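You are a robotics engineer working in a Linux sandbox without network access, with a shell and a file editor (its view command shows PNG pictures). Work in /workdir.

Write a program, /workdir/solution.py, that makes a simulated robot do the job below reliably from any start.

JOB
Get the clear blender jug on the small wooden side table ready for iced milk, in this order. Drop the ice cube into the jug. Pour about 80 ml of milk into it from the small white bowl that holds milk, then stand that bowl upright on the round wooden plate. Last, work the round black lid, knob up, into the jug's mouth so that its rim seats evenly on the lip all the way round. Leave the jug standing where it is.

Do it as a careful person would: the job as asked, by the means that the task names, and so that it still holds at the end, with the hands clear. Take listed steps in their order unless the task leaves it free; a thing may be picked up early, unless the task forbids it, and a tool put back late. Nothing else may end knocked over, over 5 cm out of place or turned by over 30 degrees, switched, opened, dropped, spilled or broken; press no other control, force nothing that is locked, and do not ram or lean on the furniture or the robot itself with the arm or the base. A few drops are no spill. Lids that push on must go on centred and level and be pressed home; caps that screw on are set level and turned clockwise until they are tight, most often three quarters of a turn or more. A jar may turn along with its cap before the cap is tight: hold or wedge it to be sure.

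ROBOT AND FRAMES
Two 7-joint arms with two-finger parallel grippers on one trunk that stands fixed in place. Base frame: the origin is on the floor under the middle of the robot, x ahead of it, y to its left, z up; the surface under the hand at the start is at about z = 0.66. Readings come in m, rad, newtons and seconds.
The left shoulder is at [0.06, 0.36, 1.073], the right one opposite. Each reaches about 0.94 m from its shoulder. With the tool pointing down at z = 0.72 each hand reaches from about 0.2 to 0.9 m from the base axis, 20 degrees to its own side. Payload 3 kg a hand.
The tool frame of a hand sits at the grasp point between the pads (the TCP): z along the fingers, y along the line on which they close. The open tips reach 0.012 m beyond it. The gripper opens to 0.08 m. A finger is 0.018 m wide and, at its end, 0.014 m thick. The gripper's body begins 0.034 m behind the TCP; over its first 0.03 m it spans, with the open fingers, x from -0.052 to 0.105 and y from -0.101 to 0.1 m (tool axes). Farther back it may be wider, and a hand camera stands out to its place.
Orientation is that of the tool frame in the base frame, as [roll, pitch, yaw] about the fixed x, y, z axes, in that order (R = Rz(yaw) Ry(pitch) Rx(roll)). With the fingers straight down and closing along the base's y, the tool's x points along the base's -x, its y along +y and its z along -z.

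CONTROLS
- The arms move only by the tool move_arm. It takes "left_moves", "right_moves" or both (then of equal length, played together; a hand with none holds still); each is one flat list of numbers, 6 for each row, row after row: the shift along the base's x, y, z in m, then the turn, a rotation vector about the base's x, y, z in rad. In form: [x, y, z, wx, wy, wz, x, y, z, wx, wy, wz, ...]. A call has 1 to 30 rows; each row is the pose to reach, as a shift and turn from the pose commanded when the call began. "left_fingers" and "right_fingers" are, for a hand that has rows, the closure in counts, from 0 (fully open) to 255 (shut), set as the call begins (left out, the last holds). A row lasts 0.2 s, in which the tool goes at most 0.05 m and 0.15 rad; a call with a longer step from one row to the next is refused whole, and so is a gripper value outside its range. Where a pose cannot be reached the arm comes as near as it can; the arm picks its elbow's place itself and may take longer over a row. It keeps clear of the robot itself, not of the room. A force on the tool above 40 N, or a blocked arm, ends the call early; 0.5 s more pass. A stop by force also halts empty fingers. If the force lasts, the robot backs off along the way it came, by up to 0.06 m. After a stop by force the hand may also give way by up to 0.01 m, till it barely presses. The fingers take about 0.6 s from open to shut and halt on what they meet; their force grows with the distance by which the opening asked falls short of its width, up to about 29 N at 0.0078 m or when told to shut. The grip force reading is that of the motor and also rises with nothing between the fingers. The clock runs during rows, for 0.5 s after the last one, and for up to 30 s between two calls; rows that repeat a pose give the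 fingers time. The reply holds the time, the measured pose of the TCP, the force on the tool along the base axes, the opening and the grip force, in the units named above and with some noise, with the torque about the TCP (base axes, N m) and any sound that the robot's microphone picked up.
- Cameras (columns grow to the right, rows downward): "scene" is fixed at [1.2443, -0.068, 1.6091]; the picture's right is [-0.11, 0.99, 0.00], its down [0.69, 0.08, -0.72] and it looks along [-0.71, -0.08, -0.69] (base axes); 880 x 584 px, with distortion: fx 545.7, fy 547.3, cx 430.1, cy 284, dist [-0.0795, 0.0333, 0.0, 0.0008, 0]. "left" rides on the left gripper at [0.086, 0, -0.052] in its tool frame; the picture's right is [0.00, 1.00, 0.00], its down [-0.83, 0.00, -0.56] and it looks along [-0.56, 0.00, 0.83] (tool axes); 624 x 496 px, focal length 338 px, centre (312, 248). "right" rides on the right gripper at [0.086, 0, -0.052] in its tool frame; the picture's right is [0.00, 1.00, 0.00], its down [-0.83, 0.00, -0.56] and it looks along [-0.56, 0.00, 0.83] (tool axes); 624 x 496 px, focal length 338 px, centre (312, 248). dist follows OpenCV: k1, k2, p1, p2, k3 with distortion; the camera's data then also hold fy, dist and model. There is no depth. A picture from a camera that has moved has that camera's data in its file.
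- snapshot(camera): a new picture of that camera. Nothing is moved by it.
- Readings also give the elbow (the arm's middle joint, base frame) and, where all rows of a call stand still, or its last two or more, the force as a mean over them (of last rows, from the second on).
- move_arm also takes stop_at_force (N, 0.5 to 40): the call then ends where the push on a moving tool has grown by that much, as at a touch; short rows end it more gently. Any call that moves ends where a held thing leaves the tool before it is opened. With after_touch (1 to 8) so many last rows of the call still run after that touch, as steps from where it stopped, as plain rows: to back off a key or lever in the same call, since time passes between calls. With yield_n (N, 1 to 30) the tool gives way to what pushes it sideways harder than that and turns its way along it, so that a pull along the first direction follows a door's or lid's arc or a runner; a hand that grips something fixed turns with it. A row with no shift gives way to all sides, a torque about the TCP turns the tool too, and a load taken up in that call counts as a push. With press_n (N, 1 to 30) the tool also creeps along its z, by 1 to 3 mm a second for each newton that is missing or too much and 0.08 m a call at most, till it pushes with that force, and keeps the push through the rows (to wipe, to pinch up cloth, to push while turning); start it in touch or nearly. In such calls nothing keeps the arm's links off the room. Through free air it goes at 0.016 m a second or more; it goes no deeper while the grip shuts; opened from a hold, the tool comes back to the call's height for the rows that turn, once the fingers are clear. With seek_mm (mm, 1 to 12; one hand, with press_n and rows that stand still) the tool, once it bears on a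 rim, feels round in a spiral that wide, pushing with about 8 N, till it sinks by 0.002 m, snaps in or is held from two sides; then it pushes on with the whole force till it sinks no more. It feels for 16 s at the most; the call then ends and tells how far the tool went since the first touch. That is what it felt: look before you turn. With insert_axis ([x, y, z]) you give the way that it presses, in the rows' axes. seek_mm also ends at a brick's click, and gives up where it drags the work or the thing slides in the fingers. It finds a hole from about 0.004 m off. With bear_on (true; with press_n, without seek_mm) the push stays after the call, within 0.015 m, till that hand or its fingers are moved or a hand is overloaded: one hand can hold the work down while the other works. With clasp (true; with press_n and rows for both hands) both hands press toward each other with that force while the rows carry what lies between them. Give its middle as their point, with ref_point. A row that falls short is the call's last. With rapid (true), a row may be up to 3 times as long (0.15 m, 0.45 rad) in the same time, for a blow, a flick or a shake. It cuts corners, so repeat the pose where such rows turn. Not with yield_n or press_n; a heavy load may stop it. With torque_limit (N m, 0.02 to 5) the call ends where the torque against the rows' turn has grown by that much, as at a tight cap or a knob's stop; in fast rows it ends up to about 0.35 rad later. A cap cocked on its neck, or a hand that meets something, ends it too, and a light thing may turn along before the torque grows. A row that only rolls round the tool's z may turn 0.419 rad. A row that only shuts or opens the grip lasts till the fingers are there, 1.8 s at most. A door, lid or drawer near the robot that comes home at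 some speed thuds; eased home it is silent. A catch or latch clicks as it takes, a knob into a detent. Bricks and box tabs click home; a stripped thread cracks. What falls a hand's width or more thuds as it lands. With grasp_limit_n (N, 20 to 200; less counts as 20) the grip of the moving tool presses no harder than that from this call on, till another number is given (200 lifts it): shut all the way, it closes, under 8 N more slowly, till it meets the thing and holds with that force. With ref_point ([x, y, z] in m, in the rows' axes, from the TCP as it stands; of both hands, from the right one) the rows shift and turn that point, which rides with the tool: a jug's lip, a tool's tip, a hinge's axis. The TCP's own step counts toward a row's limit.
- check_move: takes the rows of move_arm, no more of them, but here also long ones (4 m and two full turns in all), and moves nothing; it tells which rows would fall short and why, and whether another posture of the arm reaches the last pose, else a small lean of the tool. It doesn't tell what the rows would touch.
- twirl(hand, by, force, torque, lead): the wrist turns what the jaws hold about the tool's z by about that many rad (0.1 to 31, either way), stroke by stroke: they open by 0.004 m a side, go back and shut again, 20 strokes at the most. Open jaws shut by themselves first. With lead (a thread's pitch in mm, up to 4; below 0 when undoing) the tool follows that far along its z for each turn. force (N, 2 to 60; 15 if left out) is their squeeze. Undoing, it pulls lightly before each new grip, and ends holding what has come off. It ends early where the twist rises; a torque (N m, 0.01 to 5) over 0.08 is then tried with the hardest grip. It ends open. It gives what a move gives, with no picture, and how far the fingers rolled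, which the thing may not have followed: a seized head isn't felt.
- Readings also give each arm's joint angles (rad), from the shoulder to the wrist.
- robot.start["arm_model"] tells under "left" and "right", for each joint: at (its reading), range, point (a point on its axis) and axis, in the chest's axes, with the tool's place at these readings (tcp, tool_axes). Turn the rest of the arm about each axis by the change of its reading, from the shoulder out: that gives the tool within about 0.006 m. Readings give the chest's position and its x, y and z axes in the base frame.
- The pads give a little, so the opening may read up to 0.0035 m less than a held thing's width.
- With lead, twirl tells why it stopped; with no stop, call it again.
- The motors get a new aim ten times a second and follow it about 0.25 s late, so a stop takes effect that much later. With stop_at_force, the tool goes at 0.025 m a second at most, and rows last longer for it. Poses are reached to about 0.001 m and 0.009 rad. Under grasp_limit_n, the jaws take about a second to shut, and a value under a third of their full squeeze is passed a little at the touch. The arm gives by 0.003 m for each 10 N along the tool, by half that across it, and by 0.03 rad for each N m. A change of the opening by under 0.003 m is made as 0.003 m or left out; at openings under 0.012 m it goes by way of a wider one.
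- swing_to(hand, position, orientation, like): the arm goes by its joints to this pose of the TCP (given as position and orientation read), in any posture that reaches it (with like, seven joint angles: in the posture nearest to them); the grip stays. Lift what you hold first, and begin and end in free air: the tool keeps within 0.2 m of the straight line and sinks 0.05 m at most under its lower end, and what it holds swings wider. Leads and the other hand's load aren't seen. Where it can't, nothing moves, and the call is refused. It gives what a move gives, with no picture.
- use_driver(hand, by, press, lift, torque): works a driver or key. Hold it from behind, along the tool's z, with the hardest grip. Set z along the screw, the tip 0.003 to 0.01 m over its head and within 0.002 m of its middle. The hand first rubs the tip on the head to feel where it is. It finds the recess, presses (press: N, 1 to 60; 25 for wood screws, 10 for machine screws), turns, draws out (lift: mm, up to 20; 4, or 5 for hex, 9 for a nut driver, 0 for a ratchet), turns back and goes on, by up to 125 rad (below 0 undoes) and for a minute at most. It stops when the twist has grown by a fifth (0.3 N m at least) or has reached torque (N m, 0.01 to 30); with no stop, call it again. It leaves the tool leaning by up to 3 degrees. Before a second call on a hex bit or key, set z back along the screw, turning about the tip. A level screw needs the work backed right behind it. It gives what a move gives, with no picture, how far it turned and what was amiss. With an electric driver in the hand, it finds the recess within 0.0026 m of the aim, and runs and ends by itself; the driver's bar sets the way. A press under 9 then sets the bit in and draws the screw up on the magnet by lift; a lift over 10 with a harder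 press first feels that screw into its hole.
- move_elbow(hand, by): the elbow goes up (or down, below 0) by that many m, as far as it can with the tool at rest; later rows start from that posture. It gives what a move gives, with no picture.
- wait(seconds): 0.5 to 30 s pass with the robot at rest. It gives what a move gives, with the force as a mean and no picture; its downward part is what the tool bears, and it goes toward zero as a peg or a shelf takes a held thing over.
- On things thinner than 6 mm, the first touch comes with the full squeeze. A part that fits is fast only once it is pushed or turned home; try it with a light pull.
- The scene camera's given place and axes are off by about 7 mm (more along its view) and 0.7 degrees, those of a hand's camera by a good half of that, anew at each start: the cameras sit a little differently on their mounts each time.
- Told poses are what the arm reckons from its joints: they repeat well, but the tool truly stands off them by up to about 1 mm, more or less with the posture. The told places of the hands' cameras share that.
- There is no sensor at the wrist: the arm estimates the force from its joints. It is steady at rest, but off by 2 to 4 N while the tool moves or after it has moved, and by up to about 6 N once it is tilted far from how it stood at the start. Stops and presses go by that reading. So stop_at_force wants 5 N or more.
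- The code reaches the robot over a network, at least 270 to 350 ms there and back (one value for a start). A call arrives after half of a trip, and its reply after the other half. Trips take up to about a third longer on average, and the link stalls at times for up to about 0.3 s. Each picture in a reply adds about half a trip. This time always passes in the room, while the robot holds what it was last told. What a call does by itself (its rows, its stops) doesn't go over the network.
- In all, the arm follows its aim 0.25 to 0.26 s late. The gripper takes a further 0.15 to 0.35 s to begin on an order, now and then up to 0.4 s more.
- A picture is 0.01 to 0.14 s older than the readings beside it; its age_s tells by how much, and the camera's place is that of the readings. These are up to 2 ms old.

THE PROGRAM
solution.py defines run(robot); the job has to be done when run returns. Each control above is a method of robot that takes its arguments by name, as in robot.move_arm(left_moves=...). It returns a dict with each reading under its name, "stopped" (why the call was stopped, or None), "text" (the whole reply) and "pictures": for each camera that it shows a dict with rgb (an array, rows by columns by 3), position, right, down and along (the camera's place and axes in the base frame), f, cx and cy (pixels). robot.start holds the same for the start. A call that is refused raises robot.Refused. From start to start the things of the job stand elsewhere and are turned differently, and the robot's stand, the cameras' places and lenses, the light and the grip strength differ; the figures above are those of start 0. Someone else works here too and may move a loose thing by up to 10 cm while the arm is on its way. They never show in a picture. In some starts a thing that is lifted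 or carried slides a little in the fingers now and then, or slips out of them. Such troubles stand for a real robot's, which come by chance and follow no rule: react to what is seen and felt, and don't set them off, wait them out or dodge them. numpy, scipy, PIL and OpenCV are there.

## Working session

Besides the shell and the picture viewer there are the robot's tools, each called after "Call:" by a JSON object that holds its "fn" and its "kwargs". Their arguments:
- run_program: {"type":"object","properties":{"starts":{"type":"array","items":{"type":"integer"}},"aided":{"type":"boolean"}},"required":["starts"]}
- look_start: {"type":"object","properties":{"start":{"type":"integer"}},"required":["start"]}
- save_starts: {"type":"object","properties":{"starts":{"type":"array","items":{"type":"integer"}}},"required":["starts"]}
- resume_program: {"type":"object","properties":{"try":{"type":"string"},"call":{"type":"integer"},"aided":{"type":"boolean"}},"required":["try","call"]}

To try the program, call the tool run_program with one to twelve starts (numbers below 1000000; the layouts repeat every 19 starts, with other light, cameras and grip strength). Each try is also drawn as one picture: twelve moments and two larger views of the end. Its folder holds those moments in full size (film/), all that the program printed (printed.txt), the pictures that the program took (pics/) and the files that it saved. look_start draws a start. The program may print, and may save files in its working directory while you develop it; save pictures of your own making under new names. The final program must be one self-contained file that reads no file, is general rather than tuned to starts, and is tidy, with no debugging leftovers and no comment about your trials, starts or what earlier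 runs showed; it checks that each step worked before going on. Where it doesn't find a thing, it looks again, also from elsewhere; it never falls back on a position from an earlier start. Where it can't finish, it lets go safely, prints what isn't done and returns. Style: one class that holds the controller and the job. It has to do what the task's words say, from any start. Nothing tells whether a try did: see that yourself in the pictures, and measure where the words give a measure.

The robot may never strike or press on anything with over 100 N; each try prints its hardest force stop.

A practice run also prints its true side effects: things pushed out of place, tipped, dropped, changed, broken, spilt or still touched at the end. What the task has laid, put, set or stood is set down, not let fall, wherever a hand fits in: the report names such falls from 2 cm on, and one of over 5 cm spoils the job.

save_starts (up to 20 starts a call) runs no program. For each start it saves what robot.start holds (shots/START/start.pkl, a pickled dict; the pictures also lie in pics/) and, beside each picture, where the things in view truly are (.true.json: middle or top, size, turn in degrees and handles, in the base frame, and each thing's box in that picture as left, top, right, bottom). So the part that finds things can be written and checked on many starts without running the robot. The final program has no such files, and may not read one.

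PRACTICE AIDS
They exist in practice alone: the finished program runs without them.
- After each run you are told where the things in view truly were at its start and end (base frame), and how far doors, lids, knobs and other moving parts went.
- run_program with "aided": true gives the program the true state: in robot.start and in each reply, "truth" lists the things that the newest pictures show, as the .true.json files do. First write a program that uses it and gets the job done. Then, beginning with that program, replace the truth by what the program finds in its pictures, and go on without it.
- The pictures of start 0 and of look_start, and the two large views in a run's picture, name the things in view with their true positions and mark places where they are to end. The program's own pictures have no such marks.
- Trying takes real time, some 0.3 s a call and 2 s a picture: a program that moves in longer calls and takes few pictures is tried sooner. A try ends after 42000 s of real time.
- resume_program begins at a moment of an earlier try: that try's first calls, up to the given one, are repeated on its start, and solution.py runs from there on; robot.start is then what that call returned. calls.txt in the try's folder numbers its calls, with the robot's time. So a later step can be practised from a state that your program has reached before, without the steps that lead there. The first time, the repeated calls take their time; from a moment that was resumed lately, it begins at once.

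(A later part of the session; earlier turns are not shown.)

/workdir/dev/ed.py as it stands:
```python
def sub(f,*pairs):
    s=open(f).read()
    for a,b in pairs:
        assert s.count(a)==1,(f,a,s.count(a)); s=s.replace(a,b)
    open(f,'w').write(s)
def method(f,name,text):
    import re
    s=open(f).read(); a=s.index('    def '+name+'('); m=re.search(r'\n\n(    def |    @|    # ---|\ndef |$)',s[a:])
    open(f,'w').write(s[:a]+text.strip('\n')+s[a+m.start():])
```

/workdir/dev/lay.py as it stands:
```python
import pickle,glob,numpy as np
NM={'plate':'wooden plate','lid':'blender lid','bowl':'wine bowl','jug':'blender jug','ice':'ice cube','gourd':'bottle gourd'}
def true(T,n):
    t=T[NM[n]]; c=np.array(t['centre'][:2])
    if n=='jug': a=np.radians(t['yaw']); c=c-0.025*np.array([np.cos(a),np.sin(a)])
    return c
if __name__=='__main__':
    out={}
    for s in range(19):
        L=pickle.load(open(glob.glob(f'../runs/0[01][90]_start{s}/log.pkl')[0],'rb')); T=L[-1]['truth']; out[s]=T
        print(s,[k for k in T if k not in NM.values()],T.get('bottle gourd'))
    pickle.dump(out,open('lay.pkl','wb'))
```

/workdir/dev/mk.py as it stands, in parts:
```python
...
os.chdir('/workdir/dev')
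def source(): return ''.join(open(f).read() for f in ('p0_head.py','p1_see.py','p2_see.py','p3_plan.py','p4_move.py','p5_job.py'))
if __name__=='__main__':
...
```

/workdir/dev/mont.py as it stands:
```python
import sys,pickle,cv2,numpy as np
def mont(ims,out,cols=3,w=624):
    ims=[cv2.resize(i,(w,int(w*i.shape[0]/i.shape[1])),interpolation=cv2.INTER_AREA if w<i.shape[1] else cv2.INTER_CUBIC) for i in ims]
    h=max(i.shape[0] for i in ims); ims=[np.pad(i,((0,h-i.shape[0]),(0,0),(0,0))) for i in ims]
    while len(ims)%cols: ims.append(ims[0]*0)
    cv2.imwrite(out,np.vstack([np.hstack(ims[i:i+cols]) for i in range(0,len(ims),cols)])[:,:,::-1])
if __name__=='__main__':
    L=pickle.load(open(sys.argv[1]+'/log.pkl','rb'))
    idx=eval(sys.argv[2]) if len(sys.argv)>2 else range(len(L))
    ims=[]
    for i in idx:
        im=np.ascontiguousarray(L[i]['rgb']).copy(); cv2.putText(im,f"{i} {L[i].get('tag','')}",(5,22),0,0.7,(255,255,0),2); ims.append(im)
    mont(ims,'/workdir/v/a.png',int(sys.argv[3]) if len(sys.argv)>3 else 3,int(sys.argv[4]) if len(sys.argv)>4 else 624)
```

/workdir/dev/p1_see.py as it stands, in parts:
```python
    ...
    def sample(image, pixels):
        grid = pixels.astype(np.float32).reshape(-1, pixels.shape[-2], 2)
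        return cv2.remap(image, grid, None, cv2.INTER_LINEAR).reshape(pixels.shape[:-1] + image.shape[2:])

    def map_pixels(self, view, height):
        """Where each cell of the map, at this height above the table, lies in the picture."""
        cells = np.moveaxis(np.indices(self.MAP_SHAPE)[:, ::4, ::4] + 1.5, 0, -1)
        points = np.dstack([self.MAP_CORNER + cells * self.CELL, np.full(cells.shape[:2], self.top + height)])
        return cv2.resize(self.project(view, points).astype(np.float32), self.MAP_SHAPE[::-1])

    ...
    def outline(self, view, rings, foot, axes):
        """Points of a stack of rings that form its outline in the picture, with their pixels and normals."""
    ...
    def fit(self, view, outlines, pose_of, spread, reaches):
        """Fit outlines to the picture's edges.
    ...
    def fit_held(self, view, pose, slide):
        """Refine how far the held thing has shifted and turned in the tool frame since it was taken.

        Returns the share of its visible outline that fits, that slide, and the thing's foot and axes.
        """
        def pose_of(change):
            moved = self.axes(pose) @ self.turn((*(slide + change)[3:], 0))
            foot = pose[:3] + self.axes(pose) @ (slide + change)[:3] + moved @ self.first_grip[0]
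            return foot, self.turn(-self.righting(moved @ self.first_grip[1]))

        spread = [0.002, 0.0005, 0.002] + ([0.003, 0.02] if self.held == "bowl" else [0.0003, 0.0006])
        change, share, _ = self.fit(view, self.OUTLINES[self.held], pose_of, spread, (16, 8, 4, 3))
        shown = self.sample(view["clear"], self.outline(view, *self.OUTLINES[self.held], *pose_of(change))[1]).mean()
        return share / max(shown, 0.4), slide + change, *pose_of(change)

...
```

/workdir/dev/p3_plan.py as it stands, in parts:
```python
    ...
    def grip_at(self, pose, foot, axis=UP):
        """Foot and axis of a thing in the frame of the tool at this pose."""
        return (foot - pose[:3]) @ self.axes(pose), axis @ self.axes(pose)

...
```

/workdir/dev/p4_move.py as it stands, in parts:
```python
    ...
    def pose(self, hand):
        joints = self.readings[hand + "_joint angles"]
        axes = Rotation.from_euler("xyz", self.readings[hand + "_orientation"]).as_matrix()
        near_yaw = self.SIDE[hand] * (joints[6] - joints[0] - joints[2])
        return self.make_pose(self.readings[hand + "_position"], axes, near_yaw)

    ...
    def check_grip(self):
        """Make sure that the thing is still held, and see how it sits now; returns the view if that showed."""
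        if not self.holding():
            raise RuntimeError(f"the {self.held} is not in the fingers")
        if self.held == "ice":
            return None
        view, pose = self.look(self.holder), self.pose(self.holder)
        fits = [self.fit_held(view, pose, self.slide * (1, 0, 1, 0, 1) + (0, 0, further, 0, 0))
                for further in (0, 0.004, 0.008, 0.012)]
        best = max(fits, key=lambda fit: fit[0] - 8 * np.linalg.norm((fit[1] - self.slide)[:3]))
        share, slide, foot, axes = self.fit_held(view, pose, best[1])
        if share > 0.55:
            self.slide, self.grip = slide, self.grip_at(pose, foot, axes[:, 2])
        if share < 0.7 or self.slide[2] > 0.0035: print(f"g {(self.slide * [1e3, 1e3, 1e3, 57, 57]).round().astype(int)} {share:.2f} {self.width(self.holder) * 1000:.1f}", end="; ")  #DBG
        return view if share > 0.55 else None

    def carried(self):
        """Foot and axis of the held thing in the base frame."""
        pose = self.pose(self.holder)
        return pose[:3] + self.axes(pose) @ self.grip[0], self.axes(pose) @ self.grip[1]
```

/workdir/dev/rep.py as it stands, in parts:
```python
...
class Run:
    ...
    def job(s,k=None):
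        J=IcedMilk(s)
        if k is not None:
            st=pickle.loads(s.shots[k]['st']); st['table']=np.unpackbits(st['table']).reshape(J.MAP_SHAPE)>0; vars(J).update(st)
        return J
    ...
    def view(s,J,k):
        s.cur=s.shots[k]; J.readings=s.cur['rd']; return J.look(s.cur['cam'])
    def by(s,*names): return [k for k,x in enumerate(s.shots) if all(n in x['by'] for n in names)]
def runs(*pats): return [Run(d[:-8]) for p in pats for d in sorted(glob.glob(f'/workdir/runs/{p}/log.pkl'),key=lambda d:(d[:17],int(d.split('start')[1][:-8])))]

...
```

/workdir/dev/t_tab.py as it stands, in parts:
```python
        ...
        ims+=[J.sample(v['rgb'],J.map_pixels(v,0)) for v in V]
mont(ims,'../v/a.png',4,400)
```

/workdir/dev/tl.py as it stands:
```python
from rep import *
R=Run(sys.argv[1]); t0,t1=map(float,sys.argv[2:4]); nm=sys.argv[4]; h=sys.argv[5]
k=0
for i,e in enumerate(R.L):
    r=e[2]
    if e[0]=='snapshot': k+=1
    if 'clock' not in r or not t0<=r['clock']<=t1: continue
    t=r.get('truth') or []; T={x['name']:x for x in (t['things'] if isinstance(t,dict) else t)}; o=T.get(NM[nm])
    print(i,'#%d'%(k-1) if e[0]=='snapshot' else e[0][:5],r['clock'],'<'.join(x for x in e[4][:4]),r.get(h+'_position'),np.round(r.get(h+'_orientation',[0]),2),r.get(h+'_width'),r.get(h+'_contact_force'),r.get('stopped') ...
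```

View /workdir/v/a.png

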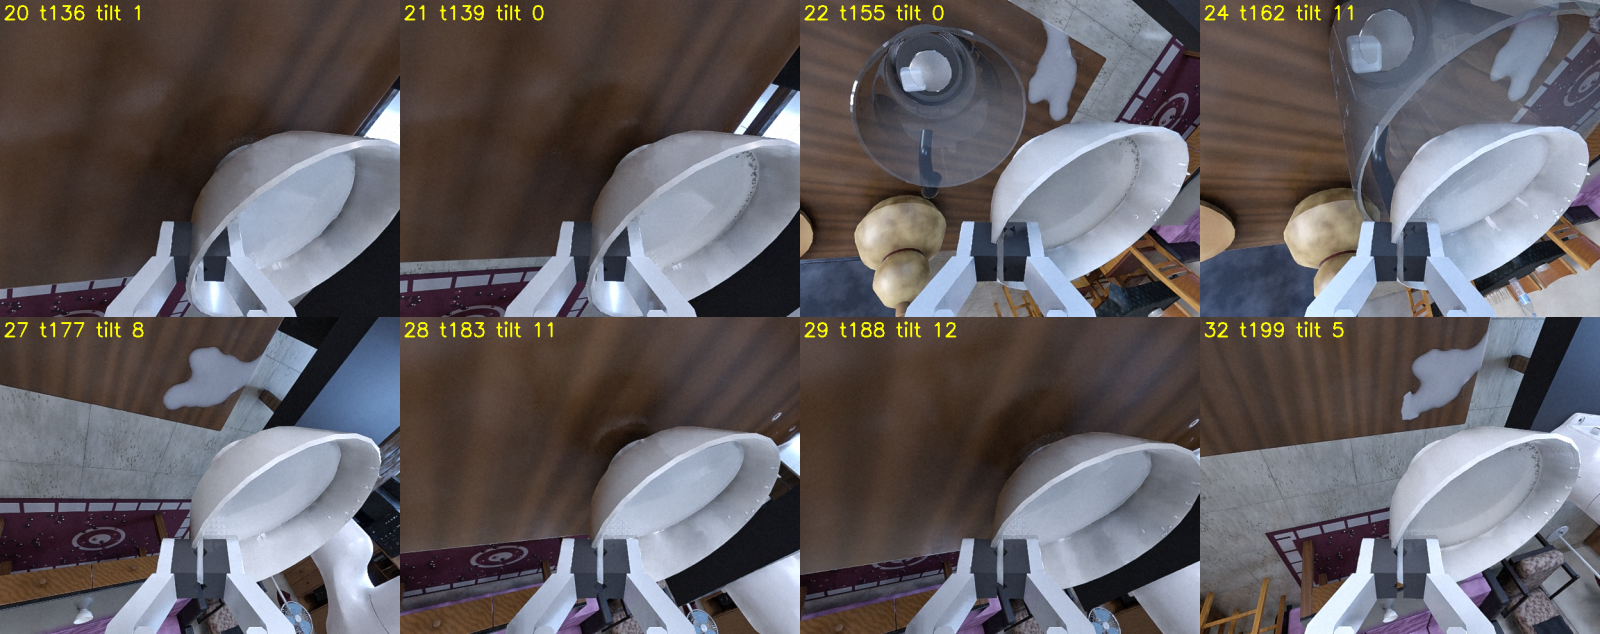

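```bash
cd /workdir/dev && cat slides.py t_h2.py; python3 slides.py "01[5-9]*" bowl | cut -c1-220 | tail -30;  python3 slides.py "02*" bowl | cut -c1-220 | tail -30
```

```text
from rep import *
for R in runs(*sys.argv[1].split(',')):
    print(R.d[-14:]); J=R.job(); last=None
    for i,e in enumerate(R.L[1:]):
        st=pickle.loads(e[3]); r=e[2]
        if st['held'] not in sys.argv[2].split(','): last=None; continue
        if 'left_position' not in r: continue
        T={x['name']:x for x in (r['truth']['things'] if isinstance(r['truth'],dict) else r['truth'])}
        if NM[st['held']] not in T: continue
        t=T[NM[st['held']]]; J.readings=r; h=st['holder']; c=J.grip_at(J.pose(h),np.array(t['centre']))[0]*1000
        if last is None or np.linalg.norm(c-last)>1.8: print('  ',i,r['clock'],e[0],'/'.join(e[4][1:4]),c.round(1),'tilt',t['tilt'],'w',J.width(h),r[h+'_grasp_force'],'z %.3f'%J.pose(h)[2]); last=c
from rep import *
import builtins
print=lambda *a,**k:0
for R in runs(*sys.argv[1].split(',')):
  for name in sys.argv[2].split(','):
    E=[];fg=None;S=[];M=[]
    for k in R.by('check_grip'):
        J=R.job(k)
        if J.held!=name: continue
        if fg is None or not np.allclose(fg,J.first_grip[0]): fg,slide=J.first_grip[0],np.zeros(5)
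        J.slide=slide; v=R.view(J,k); J.look=lambda c:v; F=[]; fh=J.fit_held
        J.fit_held=lambda *a:(F.append(fh(*a)),F[-1])[1]
        try: J.check_grip()
        except RuntimeError as e: builtins.print(e)
        slide=J.slide; t=R.shots[k]['T'][NM[name]]; f,a=J.carried(); c=f+a*t['size'][2]/2
        E.append(np.r_[(c-t['centre'])@J.axes(J.pose(J.holder))*1e3,np.degrees(np.arccos(min(1,a[2])))-t['tilt']]); S.append(F[-1][0]); M.append(F[-1][0]-max([0]+[x[0] for x in F if np.linalg.norm((x[1]-slide)[:3])>0.005]))
    if E: E=np.array(E); builtins.print(R.d[-11:],name,len(E),'mean',E.mean(0).round(1),'max',np.abs(E).max(0).round(1),'share %.2f margin %.2f'%(min(S),min(M)))
   57 148.0 move_arm set_fingers/pick:bowl/bring:bowl [  1.4 -35.9  26.6] tilt 1 w 0.0029 23.8 z 0.700
uns/017_start6
   45 118.5 move_arm set_fingers/pick:bowl/bring:bowl [-4.2 36.1 26.6] tilt 3 w 0.004 22.8 z 0.701
   55 137.9 move_arm set_fingers/pick:bowl/bring:bowl [  0.8 -36.6  27.9] tilt 1 w 0.0027 22.7 z 0.701
uns/017_start7
   45 121.1 move_arm set_fingers/pick:bowl/bring:bowl [ -0.3 -35.8  27.7] tilt 1 w 0.0029 32.2 z 0.701
uns/017_start8
   44 117.4 move_arm set_fingers/pick:bowl/bring:bowl [ 0.8 36.2 26.1] tilt 1 w 0.0063 23.2 z 0.699
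   53 131.1 move_arm set_fingers/pick:bowl/bring:bowl [ 1.2 35.9 26.2] tilt 1 w 0.003 22.5 z 0.700
ns/017_start12
   47 129.1 move_arm set_fingers/pick:bowl/bring:bowl [ 5.2 35.5 27.1] tilt 2 w 0.0029 26.4 z 0.701
   51 136.1 move_arm follow/carry/bring:bowl [-56.1 -62.5 187.9] tilt 46 w 0.0 20.4 z 0.892
ns/018_start10
ns/018_start11
ns/018_start13
ns/018_start14
ns/019_start10
   32 92.3 move_arm set_fingers/pick:bowl/bring:bowl [-0.6 36.  26.1] tilt 1 w 0.0027 33.0 z 0.700
ns/019_start11
   30 87.2 move_arm set_fingers/pick:bowl/bring:bowl [ -3.9 -36.   28.8] tilt 3 w 0.0042 22.1 z 0.703
   39 100.0 move_arm set_fingers/pick:bowl/bring:bowl [ -0.9 -35.6  28.5] tilt 1 w 0.0027 21.8 z 0.702
ns/019_start13
   31 90.8 move_arm set_fingers/pick:bowl/bring:bowl [ -1.8 -37.4  28.7] tilt 2 w 0.006 32.6 z 0.701
   40 104.9 move_arm set_fingers/pick:bowl/bring:bowl [  1.7 -36.8  27.5] tilt 1 w 0.0029 32.0 z 0.701
ns/019_start14
   30 88.0 move_arm set_fingers/pick:bowl/bring:bowl [  6.4 -35.4  28.5] tilt 3 w 0.003 38.7 z 0.703
   34 97.1 move_arm follow/carry/bring:bowl [  4.2 -35.5  36.8] tilt 7 w 0.0026 39.2 z 0.990
   43 129.0 move_arm follow/tip_bowl/pour_milk [  4.4 -35.   41. ] tilt 2 w 0.0026 39.0 z 0.902
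   54 160.9 move_arm follow/carry/put:bowl [  2.2 -35.1  43.1] tilt 2 w 0.0026 38.7 z 0.744
   71 199.4 move_arm set_fingers/pick:bowl/bring:bowl [  0.8 -35.1  27.2] tilt 1 w 0.0026 39.7 z 0.701
   49 121.9 move_arm set_fingers/pick:bowl/bring:bowl [ 0.7 37.6 29.5] tilt 1 w 0.0063 21.8 z 0.702
   58 135.7 move_arm set_fingers/pick:bowl/bring:bowl [-2.3 36.7 28.4] tilt 1 w 0.0029 21.4 z 0.702
   62 144.7 move_arm follow/carry/bring:bowl [-3.4 36.7 40.7] tilt 2 w 0.0027 21.7 z 0.990
   64 155.1 move_arm follow/carry/bring:bowl [-1.2 35.9 40.9] tilt 0 w 0.0027 21.5 z 0.990
   74 177.4 move_arm follow/carry/bring:bowl [ 1.1 35.2 48.3] tilt 8 w 0.0025 22.0 z 0.989
   78 186.3 move_arm follow/put:bowl/put_aside [ 0.2 37.3 45.9] tilt 11 w 0.0025 22.2 z 0.719
   79 188.5 move_arm touch/put:bowl/put_aside [ 0.2 39.1 42.9] tilt 12 w 0.0027 22.0 z 0.716
   83 195.9 move_arm follow/carry/bring:bowl [ 0.6 34.6 48.6] tilt 11 w 0.0025 21.6 z 0.988
   89 210.6 move_arm touch/put:bowl/put_aside [ 0.3 36.2 46.9] tilt 1 w 0.0025 22.1 z 0.718
   112 259.7 move_arm set_fingers/pick:bowl/bring:bowl [-1.8 36.9 28.1] tilt 1 w 0.0029 22.1 z 0.701
   121 281.3 move_arm follow/carry/pour_milk [-0.7 35.9 29.4] tilt 2 w 0.0029 22.0 z 0.893
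   148 364.5 move_arm follow/put:bowl/stand_bowl [-1.5 37.1 28.3] tilt 1 w 0.0029 22.5 z 0.730
ns/021_start28
   49 122.8 move_arm set_fingers/pick:bowl/bring:bowl [ -0.1 -36.2  30.2] tilt 1 w 0.0062 22.7 z 0.703
   58 136.6 move_arm set_fingers/pick:bowl/bring:bowl [  1.  -36.3  29.7] tilt 1 w 0.0029 23.0 z 0.703
ns/021_start31
   51 130.3 move_arm set_fingers/pick:bowl/bring:bowl [ 4.9 35.6 28.7] tilt 2 w 0.0029 30.6 z 0.702
ns/021_start32
   52 146.7 move_arm set_fingers/pick:bowl/bring:bowl [ -1.7 -36.7  29.8] tilt 1 w 0.0062 31.5 z 0.703
   61 160.5 move_arm set_fingers/pick:bowl/bring:bowl [  0.8 -36.3  28.4] tilt 2 w 0.0027 30.9 z 0.702
   88 239.4 move_arm follow/carry/bring:bowl [  1.1 -34.4  28.3] tilt 1 w 0.0027 30.7 z 0.991
   107 283.7 move_arm set_fingers/pick:bowl/bring:bowl [-1.  35.4 29.5] tilt 1 w 0.0027 30.9 z 0.703
ns/021_start33
   49 133.2 move_arm set_fingers/pick:bowl/bring:bowl [  3.8 -36.1  26.3] tilt 3 w 0.004 34.4 z 0.700
   58 146.8 move_arm set_fingers/pick:bowl/bring:bowl [ -0.3 -36.   24.9] tilt 0 w 0.0029 35.1 z 0.699
   104 271.0 move_arm set_fingers/pick:bowl/bring:bowl [  2.2 -35.8  25.1] tilt 0 w 0.0029 34.8 z 0.699
ns/021_start35
   51 128.1 move_arm set_fingers/pick:bowl/bring:bowl [  0.7 -36.8  30.6] tilt 1 w 0.0062 24.6 z 0.704
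   60 141.7 move_arm set_fingers/pick:bowl/bring:bowl [ -0.3 -36.3  29.7] tilt 0 w 0.0029 24.9 z 0.703
   106 262.8 move_arm set_fingers/pick:bowl/bring:bowl [-1.4 36.3 28.9] tilt 0 w 0.0029 24.7 z 0.702
```

```bash
cd /workdir/dev && cat > slides.py <<'E'
from rep import *
n=0
for R in runs(*sys.argv[1].split(',')):
    J=R.job(); last=None; n+=1; out=[]
    for i,e in enumerate(R.L[1:]):
        st=pickle.loads(e[3]); r=e[2]
        if not st['held']: last=None; continue
        if 'left_position' not in r or not r.get('truth'): continue
        T={x['name']:x for x in (r['truth']['things'] if isinstance(r['truth'],dict) else r['truth'])}
        if NM[st['held']] not in T: continue
        t=T[NM[st['held']]]; J.readings=r; h=st['holder']; c=J.grip_at(J.pose(h),np.array(t['centre']))[0]*1000
        if last is not None and np.linalg.norm(c-last)>3.5 and e[4][1] not in ('touch','press'): out.append('%s t%.0f %s %s tilt%d %.0fN'%(st['held'],r['clock'],e[4][2],(c-last).round().astype(int),t['tilt'],r[h+'_grasp_force']))
        last=c
    if out: print(R.d[14:],'; '.join(out))
print(n,'runs')
E
python3 slides.py "01[4-9]*,02*" | cut -c1-330; cat > t_h3.py <<'E'
from rep import *
R=Run('021_start27')
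for k in (22,24,27,28):
    J=R.job(k); v=R.view(J,k); pose=J.pose(J.holder); t=R.shots[k]['T']['wine bowl']
    print(k,'prev',(J.slide*[1e3,1e3,1e3,57,57]).round(),'true tilt',t['tilt'])
    for further in (0,.004,.008,.012,.016,.02):
        sh,sl,f,a=J.fit_held(v,pose,np.array([0,0,further,0,0]))
        print('   ',further,'%.2f'%sh,(sl*[1e3,1e3,1e3,57,57]).round(1),((f+a[:,2]*.0265-t['centre'])*1e3).round())
E
python3 t_h3.py
```

```text
22 prev [-0. -2. -2.  0.  2.] true tilt 0
    0 0.81 [ 4.6 -3.9 -4.7  0.1  4.8] [ -4. -12.  16.]
    0.004 0.80 [ 5.  -3.3 -4.6  0.1  6.1] [ -5. -11.  16.]
    0.008 0.87 [-1.1 -1.7  8.4  1.3 -1.3] [ 2. -3.  3.]
    0.012 0.98 [-2.  -1.1 12.6 -0.2  1.3] [ 1. -0.  1.]
    0.016 0.98 [-2.2 -0.8 14.2 -0.6  1. ] [ 1.  1. -0.]
    0.02 0.78 [ 1.1 -0.6 17.2 -1.9 -1.6] [-2.  1. -2.]
24 prev [ 3. -3. -6.  0. 14.] true tilt 11
    0 0.85 [ 4.2 -4.  -3.8  0.1  3.2] [ -6. -12.  12.]
    0.004 0.79 [ 3.3 -4.4 -2.8  0.3  2.6] [ -5. -12.  11.]
    0.008 0.86 [-0.9 -2.   9.4 -0.6 -2.9] [ 1. -2.  3.]
    0.012 0.94 [-2.1 -1.3 11.4  0.3  1.4] [ 1. -2.  0.]
    0.016 0.95 [-2.7 -1.2 12.8 -0.1  1.8] [ 1. -1. -0.]
    0.02 0.95 [-2.8 -1.1 13.4 -0.3  1.7] [ 1. -0. -1.]
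27 prev [ 3. -3. -6.  0. 14.] true tilt 8
    0 0.45 [-0.5  0.2  0.   0.3 -3.2] [ 6.  1. 18.]
    0.004 0.39 [ 3.5 -3.6 -0.3 -0.4  4.6] [12. -5. 16.]
    0.008 0.44 [ 2.5 -4.6  4.  -0.7  0.1] [10. -1. 13.]
    0.012 0.56 [ 0.8 -2.9 14.4 -1.8  1.1] [ 4. -0.  5.]
    0.016 0.67 [ 0.5 -2.3 15.8 -0.7 -0.7] [2. 1. 3.]
    0.02 0.98 [-0.9 -1.6 18.8  1.1  5.7] [ 1. -0. -1.]
28 prev [ 6. -5. -4. -0. 18.] true tilt 11
    0 0.64 [ 2.5  1.5 -4.8 -0.   8.8] [ 10. -10.  21.]
    0.004 0.57 [ 1.4 -2.1  4.1 -0.1 -2.4] [ 7. -1. 14.]
    0.008 0.57 [ 4.1 -3.4  7.1 -0.9 -3.2] [ 8. -2. 10.]
    0.012 0.58 [ 1.6 -2.7 14.7 -1.1 -4.6] [3. 1. 5.]
    0.016 0.67 [-0.2 -1.8 18.3  0.2  1.5] [1. 0. 1.]
    0.02 0.99 [-0.8 -1.6 19.4  0.6  5.1] [ 1. -0. -1.]Traceback (most recent call last):
  File "/workdir/dev/slides.py", line 12, in <module>
    if last is not None and np.linalg.norm(c-last)>3.5 and e[4][1] not in ('touch','press'): out.append('%s t%.0f %s %s tilt%d %.0fN'%(st['held'],r['clock'],e[4][2],(c-last).round().astype(int),t['tilt'],r[h+'_grasp_force']))
                                                           ~^^^
IndexError: tuple index out of range
```

```bash
cd /workdir/dev && python3 slides.py "01[6-9]*,02*" | cut -c1-330; nproc; cat > t_h4.py <<'E'
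from rep import *
from multiprocessing import Pool
cv2.setNumThreads(1)
def one(d):
    R=Run(d); out=[]
    for k in R.by('check_grip'):
        J=R.job(k)
        if J.held not in ('bowl','lid') or (d.endswith('020_start9') and 47<k<55): continue
        v=R.view(J,k); pose=J.pose(J.holder); t=R.shots[k]['T'][NM[J.held]]; F=[]
        for further in (0,.004,.008,.012,.016,.02):
            sh,sl,f,a=J.fit_held(v,pose,np.array([0,0,further,0,0]))
            F.append(np.r_[sh,sl*[1e3,1e3,1e3,57,57],np.linalg.norm(f+a[:,2]*t['size'][2]/2-t['centre'])*1e3,np.degrees(np.arccos(min(1,a[2,2])))-t['tilt']])
        out.append((d[14:],k,J.held,np.array(F)))
    return out
ds=[d[:-8] for p in ('01[679]*','02*') for d in sorted(glob.glob(f'/workdir/runs/{p}/log.pkl'))]
with Pool(4) as P: D=sum(P.map(one,ds),[])
pickle.dump(D,open('h4.pkl','wb')); print(len(D))
E
time OMP_NUM_THREADS=1 python3 t_h4.py
```

```text
016_start2 bowl t146 bring:bowl [0 0 6] tilt1 41N
016_start5 lid t355 insert_lid [0 0 6] tilt1 24N; lid t459 bring:lid [0 0 7] tilt0 24N; lid t823 bring:lid [ 1  3 80] tilt0 0N
017_start2 bowl t146 pick:bowl [0 0 4] tilt0 41N
017_start12 bowl t136 carry [-61 -98 161] tilt46 20N
019_start14 bowl t97 carry [-2  0  8] tilt7 39N; bowl t129 tip_bowl [0 1 4] tilt2 39N
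020_start9 lid t329 pick:lid [ 1  1 16] tilt0 0N; lid t334 carry [  0   0 277] tilt0 0N; lid t337 carry [224 -60   1] tilt0 0N; lid t340 carry [  0   3 -62] tilt0 0N
020_start12 lid t312 carry [1 0 4] tilt0 26N
021_start22 lid t307 carry [ 2 -4 65] tilt0 0N
021_start27 bowl t145 carry [-1  0 12] tilt2 22N; bowl t177 carry [ 3 -1  7] tilt8 22N; bowl t196 carry [ 0 -5  6] tilt11 22N
46 runs
2
707
real	2m3.684s
user	3m56.495s
sys	0m0.749s
```

```bash
cd /workdir/dev && cat > t_h5.py <<'E'
import pickle,numpy as np
np.set_printoptions(suppress=True,linewidth=200,precision=2)
D=pickle.load(open('h4.pkl','rb'))
for name in ('bowl','lid'):
    E=[];M=[]
    for d,k,n,F in D:
        if n!=name: continue
        b=F[np.argmax(F[:,0]-0.002*abs(F[:,3]))]; good=F[F[:,6]<5]; bad=F[F[:,6]>7]
        m=(good[:,0].max() if len(good) else 0)-(bad[:,0].max() if len(bad) else 0)
        E.append(b); M.append(m)
        if b[6]>5.5 or m<0.04: print(d,k,n,b,'margin %.2f'%m, bad[np.argmax(bad[:,0])] if len(bad) else '')
    E=np.array(E); print(name,len(E),'pct\n',np.percentile(E,[0,1,5,50,95,99,100],axis=0),'margin',np.percentile(M,[0,1,5,50]))
E
python3 t_h5.py | cut -c1-200
```

```text
016_start1 22 bowl [ 0.71  3.35  5.14 -4.98 -0.24 -0.02  7.3   3.71] margin -0.71 [ 0.71  3.35  5.14 -4.98 -0.24 -0.02  7.3   3.71]
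019_start14 15 bowl [ 0.9   0.66 -7.07  8.24  0.21 -3.55  9.74 -3.28] margin -0.30 [ 0.9   0.66 -7.07  8.24  0.21 -3.55  9.74 -3.28]
019_start14 17 bowl [ 0.78  6.52  6.53  2.92  0.08 -3.7   6.95 -3.27] margin -0.26 [ 0.8  -1.99 -7.16 12.54 -0.71 -6.45 13.84 -0.81]
019_start14 18 bowl [ 0.92  0.14 -3.86 12.99 -0.97 -5.75  8.56  0.95] margin -0.30 [ 0.92 -0.79 -3.35 13.35 -0.27 -5.42  9.07  0.75]
020_start1 25 bowl [ 0.74  3.57  6.19 -5.64 -0.38  0.01  8.72  4.01] margin -0.03 [ 0.74  3.57  6.19 -5.64 -0.38  0.01  8.72  4.01]
020_start1 28 bowl [ 0.71  3.45  6.39 -6.13 -0.17 -0.07  8.51  4.5 ] margin -0.10 [ 0.71  3.45  6.39 -6.13 -0.17 -0.07  8.51  4.5 ]
020_start14 19 bowl [ 0.86  8.44  2.73 -4.24 -0.79 -1.86  5.36 -2.44] margin -0.08 [ 0.7   5.58  5.13 -5.24 -0.43 -1.07  7.44 -3.25]
020_start14 23 bowl [ 0.66  6.77  2.45  1.57  0.15 -0.87  2.87  3.73] margin 0.01 [ 0.65  2.35  7.22 -6.55  0.    0.34 10.44  4.88]
020_start14 28 bowl [ 0.78  5.18  5.69 -5.2  -0.04 -1.27  7.8   3.25] margin -0.06 [ 0.78  5.18  5.69 -5.2  -0.04 -1.27  7.8   3.25]
020_start14 29 bowl [ 0.88  6.94  4.47 -5.99 -0.74 -0.6   7.24  4.34] margin -0.10 [ 0.88  6.94  4.47 -5.99 -0.74 -0.6   7.24  4.34]
020_start15 20 bowl [ 0.83  2.07 -2.94  2.3   0.69 -1.98  7.73  3.84] margin -0.83 [ 0.83  2.07 -2.94  2.3   0.69 -1.98  7.73  3.84]
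020_start15 23 bowl [ 0.81 -0.14 -1.92  2.5   0.92 -1.35  5.71  1.91] margin -0.55 [ 0.55  1.    1.07 17.55  0.3  -0.99 19.73  1.71]
020_start15 24 bowl [ 0.83  0.67 -2.37  3.47  1.14 -2.21  7.52  3.99] margin -0.83 [ 0.83  0.67 -2.37  3.47  1.14 -2.21  7.52  3.99]
020_start15 27 bowl [ 0.88 -0.67 -0.32 -0.01  0.35 -0.45  5.24  0.96] margin -0.84 [ 0.84  0.67 -1.19  1.85  0.88 -1.58  7.2   1.94]
021_start22 18 bowl [ 0.81  5.62  5.93 -4.37  0.39 -0.48  6.5  -2.34] margin 0.05 [ 0.72 -4.24 -0.32 21.67 -1.81  4.45 24.47  1.64]
021_start22 20 bowl [ 0.75  3.58  7.94 -5.59  0.24  0.93  8.38  3.99] margin -0.75 [ 0.75  3.58  7.94 -5.59  0.24  0.93  8.38  3.99]
021_start22 22 bowl [ 0.73 -3.51  0.03 20.21 -0.73  5.44 21.29  7.79] margin -0.73 [ 0.73 -3.51  0.03 20.21 -0.73  5.44 21.29  7.79]
021_start22 23 bowl [ 0.71  4.44  7.   -5.53 -0.02  0.64  8.75  4.1 ] margin -0.12 [ 0.71  4.44  7.   -5.53 -0.02  0.64  8.75  4.1 ]
021_start22 24 bowl [ 0.71  3.92  7.66 -6.41 -0.31  0.95  9.49  3.78] margin -0.71 [ 0.71  3.92  7.66 -6.41 -0.31  0.95  9.49  3.78]
021_start22 27 bowl [ 0.83  5.28  8.47 -2.31  2.14 -0.95  8.32  3.  ] margin -0.83 [ 0.83  5.28  8.47 -2.31  2.14 -0.95  8.32  3.  ]
021_start22 28 bowl [ 0.71  4.91  7.73 -4.7   0.59  0.11  8.44  3.54] margin -0.04 [ 0.71  4.91  7.73 -4.7   0.59  0.11  8.44  3.54]
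021_start22 29 bowl [ 0.73  5.46  5.69 -3.19  0.72 -0.77  6.79  2.57] margin -0.70 [ 0.7   5.01  6.96 -5.91 -0.06  0.36  9.44  3.72]
021_start23 22 bowl [ 0.97  4.37 -2.01 -0.04 -0.72 -1.77  2.21  0.09] margin 0.02 [  0.95 -10.06   1.48  26.29   0.21  -2.14  32.73  -0.27]
bowl 504 pct
 [[ 0.66 -6.03 -7.07 -6.41 -2.34 -9.37  0.2  -3.28]
 [ 0.71 -3.89 -3.02 -5.52 -0.96 -4.74  0.35 -2.19]
 [ 0.86 -1.15 -1.92 -2.48 -0.71 -3.04  0.62 -0.98]
 [ 0.97  0.67  0.82 -0.55  0.08 -0.23  1.56 -0.11]
 [ 1.    6.82  2.46  5.32  1.04  1.36  4.61  1.13]
 [ 1.    8.43  6.53 18.65  1.43  5.09  8.56  4.01]
 [ 1.01  8.91  8.47 20.21  2.29  5.73 21.29  7.79]] margin [-0.84 -0.73  0.07  0.43]
lid 203 pct
 [[ 0.66 -1.22 -2.24 -2.15 -0.07 -0.32  0.17 -0.99]
 [ 0.71 -1.14 -1.83 -2.01 -0.06 -0.3   0.24 -0.72]
 [ 0.75 -0.93 -1.1  -1.68 -0.05 -0.27  0.44 -0.55]
 [ 0.88 -0.28 -0.16 -0.57 -0.01 -0.13  1.13  0.18]
 [ 1.    0.38  0.67  6.24  0.03  0.03  2.2   1.42]
 [ 1.    0.7   1.22  6.53  0.05  0.07  3.15  2.33]
 [ 1.    1.01  1.53  7.3   0.05  0.18  3.99  2.82]] margin [0.07 0.14 0.21 0.37]
```

```bash
cd /workdir/dev && python3 - <<'E'
from rep import *
ims=[]
for d,k in (('021_start22',18),('021_start22',22),('020_start15',20),('019_start14',15),('020_start1',25),('021_start27',22)):
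    R=Run(d); J=R.job(k); v=R.view(J,k); pose=J.pose(J.holder); t=R.shots[k]['T']['wine bowl']; im=v['rgb'].copy()
    z=(J.grip_at(pose,np.array(t['centre'])-[0,0,.0265])[0]-J.first_grip[0])[2]
    sh,sl,f,a=J.fit_held(v,pose,np.array([0,0,0,0,0]))
    for ff,aa,c in ((f,a,(255,0,0)),(np.array(t['centre'])-[0,0,.0265],np.eye(3),(0,255,0))):
        for p in J.outline(v,J.OUTLINES['bowl'][0],ff,aa)[1]: cv2.circle(im,tuple(p.round().astype(int)),2,c,-1)
    cv2.putText(im,'%s tilt %d'%(d,t['tilt']),(5,170),0,0.8,(255,255,0),2); ims.append(im[140:])
mont(ims,'../v/a.png',3,520)
E
```

```text
(no output)
```

View /workdir/v/a.png

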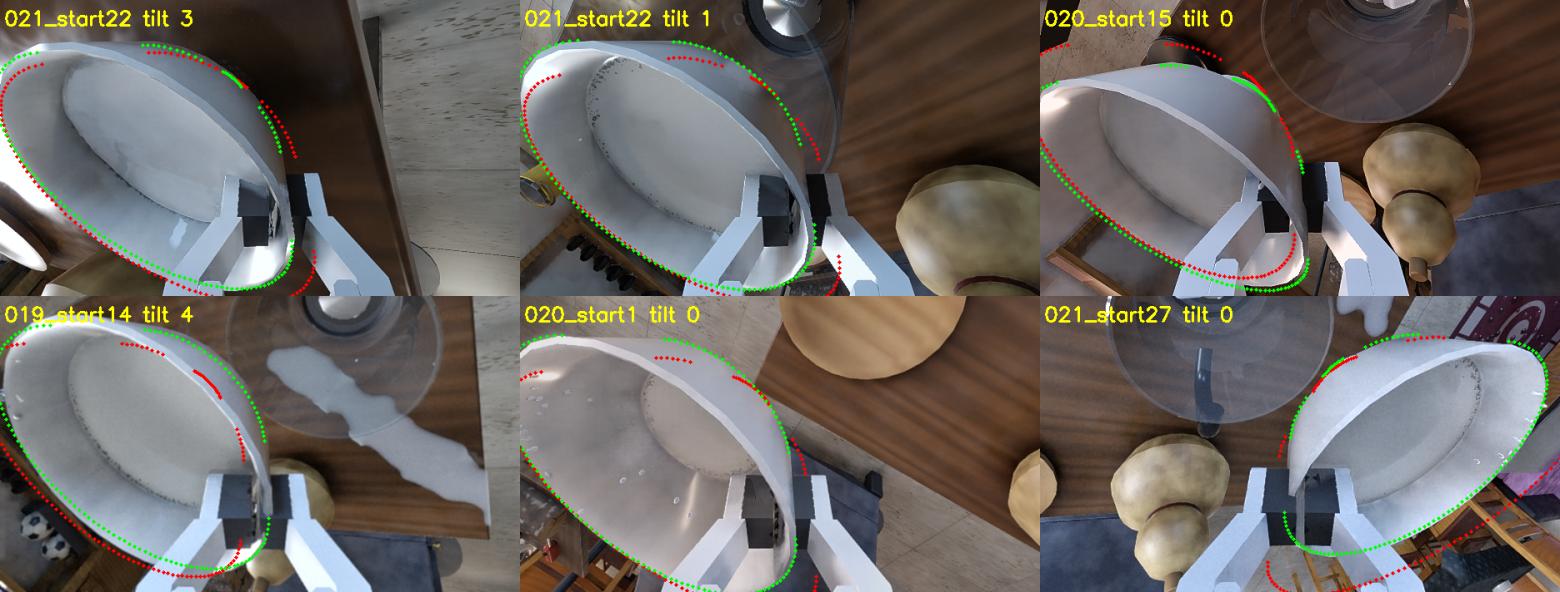

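```bash
cd /workdir/dev && cat > t_h2.py <<'E'
from rep import *
from multiprocessing import Pool
cv2.setNumThreads(1)
def one(d):
    R=Run(d); out=[]; fg=None
    for k in R.by('check_grip'):
        J=R.job(k); name=J.held
        if name not in sys.argv[1].split(',') or (d.endswith('020_start9') and 47<k<55): continue
        if fg is None or not np.allclose(fg,J.first_grip[0]): fg,slide,grip=J.first_grip[0],np.zeros(5),J.first_grip
        J.slide,J.grip=slide,grip; v=R.view(J,k); J.look=lambda c:v; F=[]; fh=J.fit_held
        J.fit_held=lambda *a:(F.append(fh(*a)),F[-1])[1]
        try: J.check_grip()
        except RuntimeError as e: continue
        slide,grip=J.slide,J.grip; t=R.shots[k]['T'][NM[name]]; f,a=J.carried(); c=f+a*t['size'][2]/2
        sh=[x[0] for x in F if x[1] is slide] or [0]
        out.append((d[14:],k,name,np.r_[sh[0],slide*[1e3,1e3,1e3,57,57],np.linalg.norm(c-t['centre'])*1e3,np.degrees(np.arccos(min(1,a[2])))-t['tilt'],len(F)]))
    return out
ds=[d[:-8] for p in ('01[679]*','02*') for d in sorted(glob.glob(f'/workdir/runs/{p}/log.pkl'))]
with Pool(2) as P: D=sum(P.map(one,ds),[])
np.set_printoptions(precision=2)
for name in sys.argv[1].split(','):
    X=[x for x in D if x[2]==name]
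    for x in sorted(X,key=lambda x:-x[3][6])[:5]: print(*x)
    print(name,len(X),'\n',np.percentile([x[3] for x in X],[0,1,5,50,95,99,100],axis=0))
E
cp p1_see.py bak/p1_b.py; cp p4_move.py bak/p4_b.py
export OMP_NUM_THREADS=1; python3 t_h2.py bowl
python3 - <<'E'
from ed import *
sub('p4_move.py',
('''        fits = [self.fit_held(view, pose, self.slide * (1, 0, 1, 0, 1) + (0, 0, further, 0, 0))
                for further in (0, 0.004, 0.008, 0.012)]
        best = max(fits, key=lambda fit: fit[0] - 8 * np.linalg.norm((fit[1] - self.slide)[:3]))
''','''        fits = [self.fit_held(view, pose, self.slide * (1, 0, 1, 0, 1))]
        if fits[0][0] < 0.93:
            fits += [self.fit_held(view, pose, np.array([aside, 0, out, 0, 0]))
                     for aside in (-0.005, 0, 0.005) for out in np.linspace(0, 0.02, 6)]
        best = max(fits, key=lambda fit: fit[0] - 4 * np.linalg.norm((fit[1] - self.slide)[:3]) - 40 * abs(fit[1][1]))
'''))
sub('p1_see.py',('[0.002, 0.0005, 0.002]','[0.002, 0.00015, 0.002]'))
E
python3 t_h2.py bowl,lid
```

```text
021_start27 28 bowl [  0.     5.8   -4.74  -4.34  -0.12  17.59  28.84 -10.64   5.  ]
021_start27 27 bowl [ 0.7   5.8  -4.74 -4.34 -0.12 17.59 28.27 -4.83  5.  ]
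021_start27 22 bowl [ 0.91  2.92 -2.51 -5.81  0.17 14.25 22.78 11.61  5.  ]
021_start27 24 bowl [  0.     2.92  -2.51  -5.81   0.17  14.25  22.19 -10.59   5.  ]
019_start14 15 bowl [ 0.86 12.75  3.71 -5.07 -0.89  3.4  16.65  2.21  5.  ]
bowl 504 
 [[  0.    -6.61  -4.74  -5.81  -2.66 -11.22   0.12 -10.64   5.  ]
 [  0.85  -4.31  -2.58  -4.34  -1.13  -5.42   0.36  -1.36   5.  ]
 [  0.91  -1.25  -1.89  -2.64  -0.88  -4.28   0.58  -0.91   5.  ]
 [  0.97   0.79   0.8   -0.38   0.15  -0.28   1.55  -0.07   5.  ]
 [  1.     8.     2.2    3.84   1.23   1.69   3.35   0.86   5.  ]
 [  1.     8.87   2.73  13.77   1.6    5.71   5.07   1.37   5.  ]
 [  1.    12.75   3.93  19.73   2.45  17.59  28.84  11.61   5.  ]]
019_start14 15 bowl [ 0.73 14.34  1.69 -3.96 -0.9   2.89 16.38  1.75 20.  ]
021_start27 29 bowl [ 0.95  0.3  -0.45 13.04 -2.42  6.73  4.92 -1.4  20.  ]
020_start18 25 bowl [ 0.97  1.34  1.06 -5.08 -1.09  2.87  4.51 -0.07  2.  ]
021_start32 20 bowl [ 0.98  4.67  1.09 -1.74 -0.02 -1.46  3.96 -0.61  2.  ]
021_start27 52 bowl [ 0.96 -1.28 -1.15 -2.4   0.21  0.68  3.96 -0.83  2.  ]
bowl 504 
 [[  0.73  -6.85  -2.52  -5.08  -2.42 -11.36   0.19  -1.4    2.  ]
 [  0.89  -4.3   -2.04  -3.87  -1.13  -5.53   0.33  -1.2    2.  ]
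 [  0.92  -1.26  -1.58  -3.01  -0.93  -4.25   0.52  -0.85   2.  ]
 [  0.96   0.81   0.75  -0.47   0.15  -0.21   1.5   -0.04   2.  ]
 [  1.     8.07   1.94   4.87   1.15   1.71   3.25   0.85  20.  ]
 [  1.     8.92   2.36  16.48   1.65   5.2    3.87   1.37  20.  ]
 [  1.    14.34   2.88  19.29   2.38   6.73  16.38   1.83  20.  ]]
021_start31 42 lid [ 0.8  -0.98 -2.2  -0.34  0.06 -0.67  3.9   0.25 20.  ]
021_start31 41 lid [ 0.9  -0.81 -1.81 -0.44  0.04 -0.3   3.14 -0.56 20.  ]
021_start31 36 lid [ 0.88 -0.14 -1.55 -0.63  0.06 -0.4   3.1   0.41 20.  ]
021_start31 37 lid [ 0.84 -0.38 -1.84 -0.5   0.12 -0.41  2.86  0.43 20.  ]
021_start31 40 lid [ 0.86 -0.41 -1.51 -0.56  0.02 -0.66  2.72 -0.67 20.  ]
lid 203 
 [[ 0.66 -1.6  -2.2  -2.18 -0.13 -2.24  0.24 -0.92  2.  ]
 [ 0.73 -1.09 -1.81 -1.97 -0.1  -2.05  0.26 -0.86  2.  ]
 [ 0.76 -0.9  -1.04 -1.71 -0.08 -1.45  0.41 -0.78  2.  ]
 [ 0.93 -0.18 -0.18 -0.61 -0.01 -0.31  1.11  0.23 20.  ]
 [ 1.    0.5   0.65  5.69  0.06  0.04  2.2   1.04 20.  ]
 [ 1.    0.83  1.2   6.56  0.1   0.14  3.1   2.15 20.  ]
 [ 1.    1.06  1.47  6.7   0.12  0.3   3.9   2.7  20.  ]]
```

```bash
cd /workdir/dev && export OMP_NUM_THREADS=1 && python3 - <<'E'
from ed import *
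sub('p4_move.py',
('''        if fits[0][0] < 0.93:
            fits += [self.fit_held(view, pose, np.array([aside, 0, out, 0, 0]))
''','''        if fits[0][0] < 0.93:
            fits += [self.fit_held(view, pose, np.array([aside, 0, out, 0, self.slide[4]]))
'''))
E
python3 t_h2.py bowl | head -4;  python3 tl.py 019_start14 86 110 bowl left | cut -c1-190; python3 - <<'E'
from rep import *
ims=[]
for d,ks in (('019_start14',(14,15)),('016_start2',(19,20,21))):
    R=Run(d); ims+=[cv2.imread(R.shots[k]['f'])[:,:,::-1] for k in ks]
mont(ims,'../v/a.png',5,320)
E
cat m2.py
```

```text
019_start14 15 bowl [ 0.73 14.34  1.69 -3.96 -0.9   2.89 16.38  1.75 20.  ]
020_start18 25 bowl [ 0.97  1.32  1.1  -5.05 -1.05  2.86  4.5  -0.07  2.  ]
021_start32 20 bowl [ 0.98  4.67  1.09 -1.74 -0.02 -1.46  3.96 -0.61  2.  ]
021_start27 52 bowl [ 0.96 -1.28 -1.15 -2.4   0.21  0.68  3.96 -0.83  2.  ]
30 move_ 86.3 send<touch<pick:bowl<bring:bowl [0.6359, 0.2125, 0.7012] [-2.8   0.    2.36] 0.0254 [2.7, 0.5, 1.7]  ([0.604, 0.18, 0.687], 0) 
31 move_ 88.0 stay<set_fingers<pick:bowl<bring:bowl [0.6359, 0.212, 0.7027] [-2.79  0.    2.36] 0.003 [2.6, -0.6, 4.5]  ([0.601, 0.186, 0.688], 3) 
33 move_ 91.2 send<follow<pick:bowl<bring:bowl [0.6353, 0.2125, 0.7146] [-2.8  -0.    2.35] 0.0026 [0.1, 0.8, -3.2]  ([0.6, 0.187, 0.699], 3) 
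35 move_ 97.1 send<follow<carry<bring:bowl [0.6355, 0.2131, 0.99] [-2.8  -0.    2.35] 0.0026 [1.5, 0.3, -3.2]  ([0.6, 0.184, 0.967], 7) 
36 move_ 102.0 send<follow<carry<bring:bowl [0.3774, 0.1802, 0.99] [-2.81 -0.05  2.74] 0.0026 [2.7, -0.1, -0.3]  ([0.354, 0.14, 0.967], 4) 
39 move_ 109.7 send<follow<carry<pour_milk [0.4473, -0.1791, 0.892] [-2.77  0.06  2.76] 0.0026 [1.5, 0.8, -1.9]  ([0.427, -0.221, 0.87], 10) 
def MAIN(job):
    job.survey(("jug","bowl"))
    spot=job.seat(next(job.free_spots("lid",job.HANDS))); real=job.pouring
    def pouring(g,y,t): return job.shifted(real(g,y,t),spot-job.things["jug"])
    job.pouring=pouring
    job.pour_milk()
```

View /workdir/v/a.png

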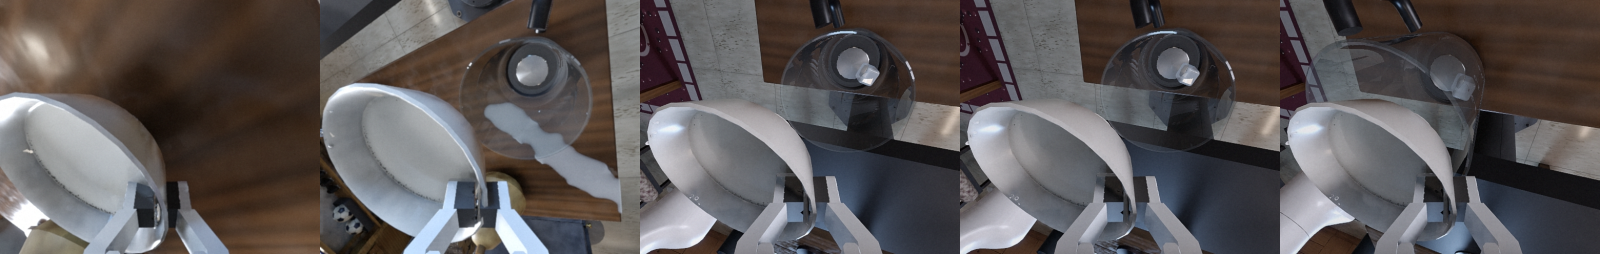

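```bash
cd /workdir/dev && python3 - <<'E'
from rep import *
ims=[]
for d,ks,path in (('019_start14',(15,19),[(.6,.184),(.354,.14)]),('021_start27',(22,35,27),[(.32,.212),(.33,.127),(.365,.032)])):
    R=Run(d)
    for k in ks:
        J=R.job(k); v=R.view(J,k); im=J.sample(v['rgb'],J.map_pixels(v,0)).copy()
        P=((np.array(path)-J.MAP_CORNER)/J.CELL)[:,::-1].astype('i4'); cv2.polylines(im,[P],False,(255,0,0)); cv2.circle(im,tuple(P[0]),26,(0,255,0))
        ims.append(im[:300,270:570])
mont(ims,'../v/a.png',5,320)
R=Run('021_start27')
for i in (61,63,64,65): r=R.L[i][2]; print(r['clock'],len(R.L[i][1]['right_moves'])//6,r['right_joint angles'],r['right_ft_torque'],[l for l in r['text'].splitlines() if 'sound' in l or 'hear' in l])
R=Run('019_start14')
for i in (33,35,36): r=R.L[i][2]; print(r['clock'],len(R.L[i][1]['left_moves'])//6,r['left_joint angles'],r['left_ft_torque'],[l for l in r['text'].splitlines() if 'sound' in l or 'hear' in l])
E
ls ../runs/019_start14/film ../runs/021_start27/film
```

```text
138.9 8 [0.759, 1.077, 0.374, 1.375, -0.173, 1.018, -0.885] [-0.03, 0.02, -0.01] []
144.7 21 [0.681, 0.654, 0.487, 1.377, -0.075, 1.429, -0.853] [0.34, -0.12, 0.13] []
149.9 22 [0.473, 0.204, 0.436, 2.047, 0.291, 1.019, -0.456] [-0.16, 0.07, 0.17] []
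155.1 22 [0.389, -0.166, 0.37, 2.513, 0.578, 0.716, -0.065] [-0.1, -0.07, 0.18] []
91.2 8 [0.236, 0.829, -0.038, 1.792, 0.449, 0.766, -0.948] [-0.04, -0.06, -0.14] []
97.1 21 [0.237, 0.33, -0.073, 1.817, 0.312, 1.216, -0.766] [0.03, 0.23, -0.25] []
102.0 20 [0.387, -0.414, 0.002, 2.726, 0.424, 0.927, -0.279] [0.26, 0.39, -0.01] []
../runs/019_start14/film:
00_0s.png
01_21s.png
02_31s.png
03_53s.png
04_72s.png
05_88s.png
06_110s.png
07_129s.png
08_161s.png
09_190s.png
10_213s.png
11_248s.png

../runs/021_start27/film:
00_0s.png
01_26s.png
02_48s.png
03_64s.png
04_92s.png
05_116s.png
06_150s.png
07_196s.png
08_249s.png
09_295s.png
10_373s.png
11_449s.png
```

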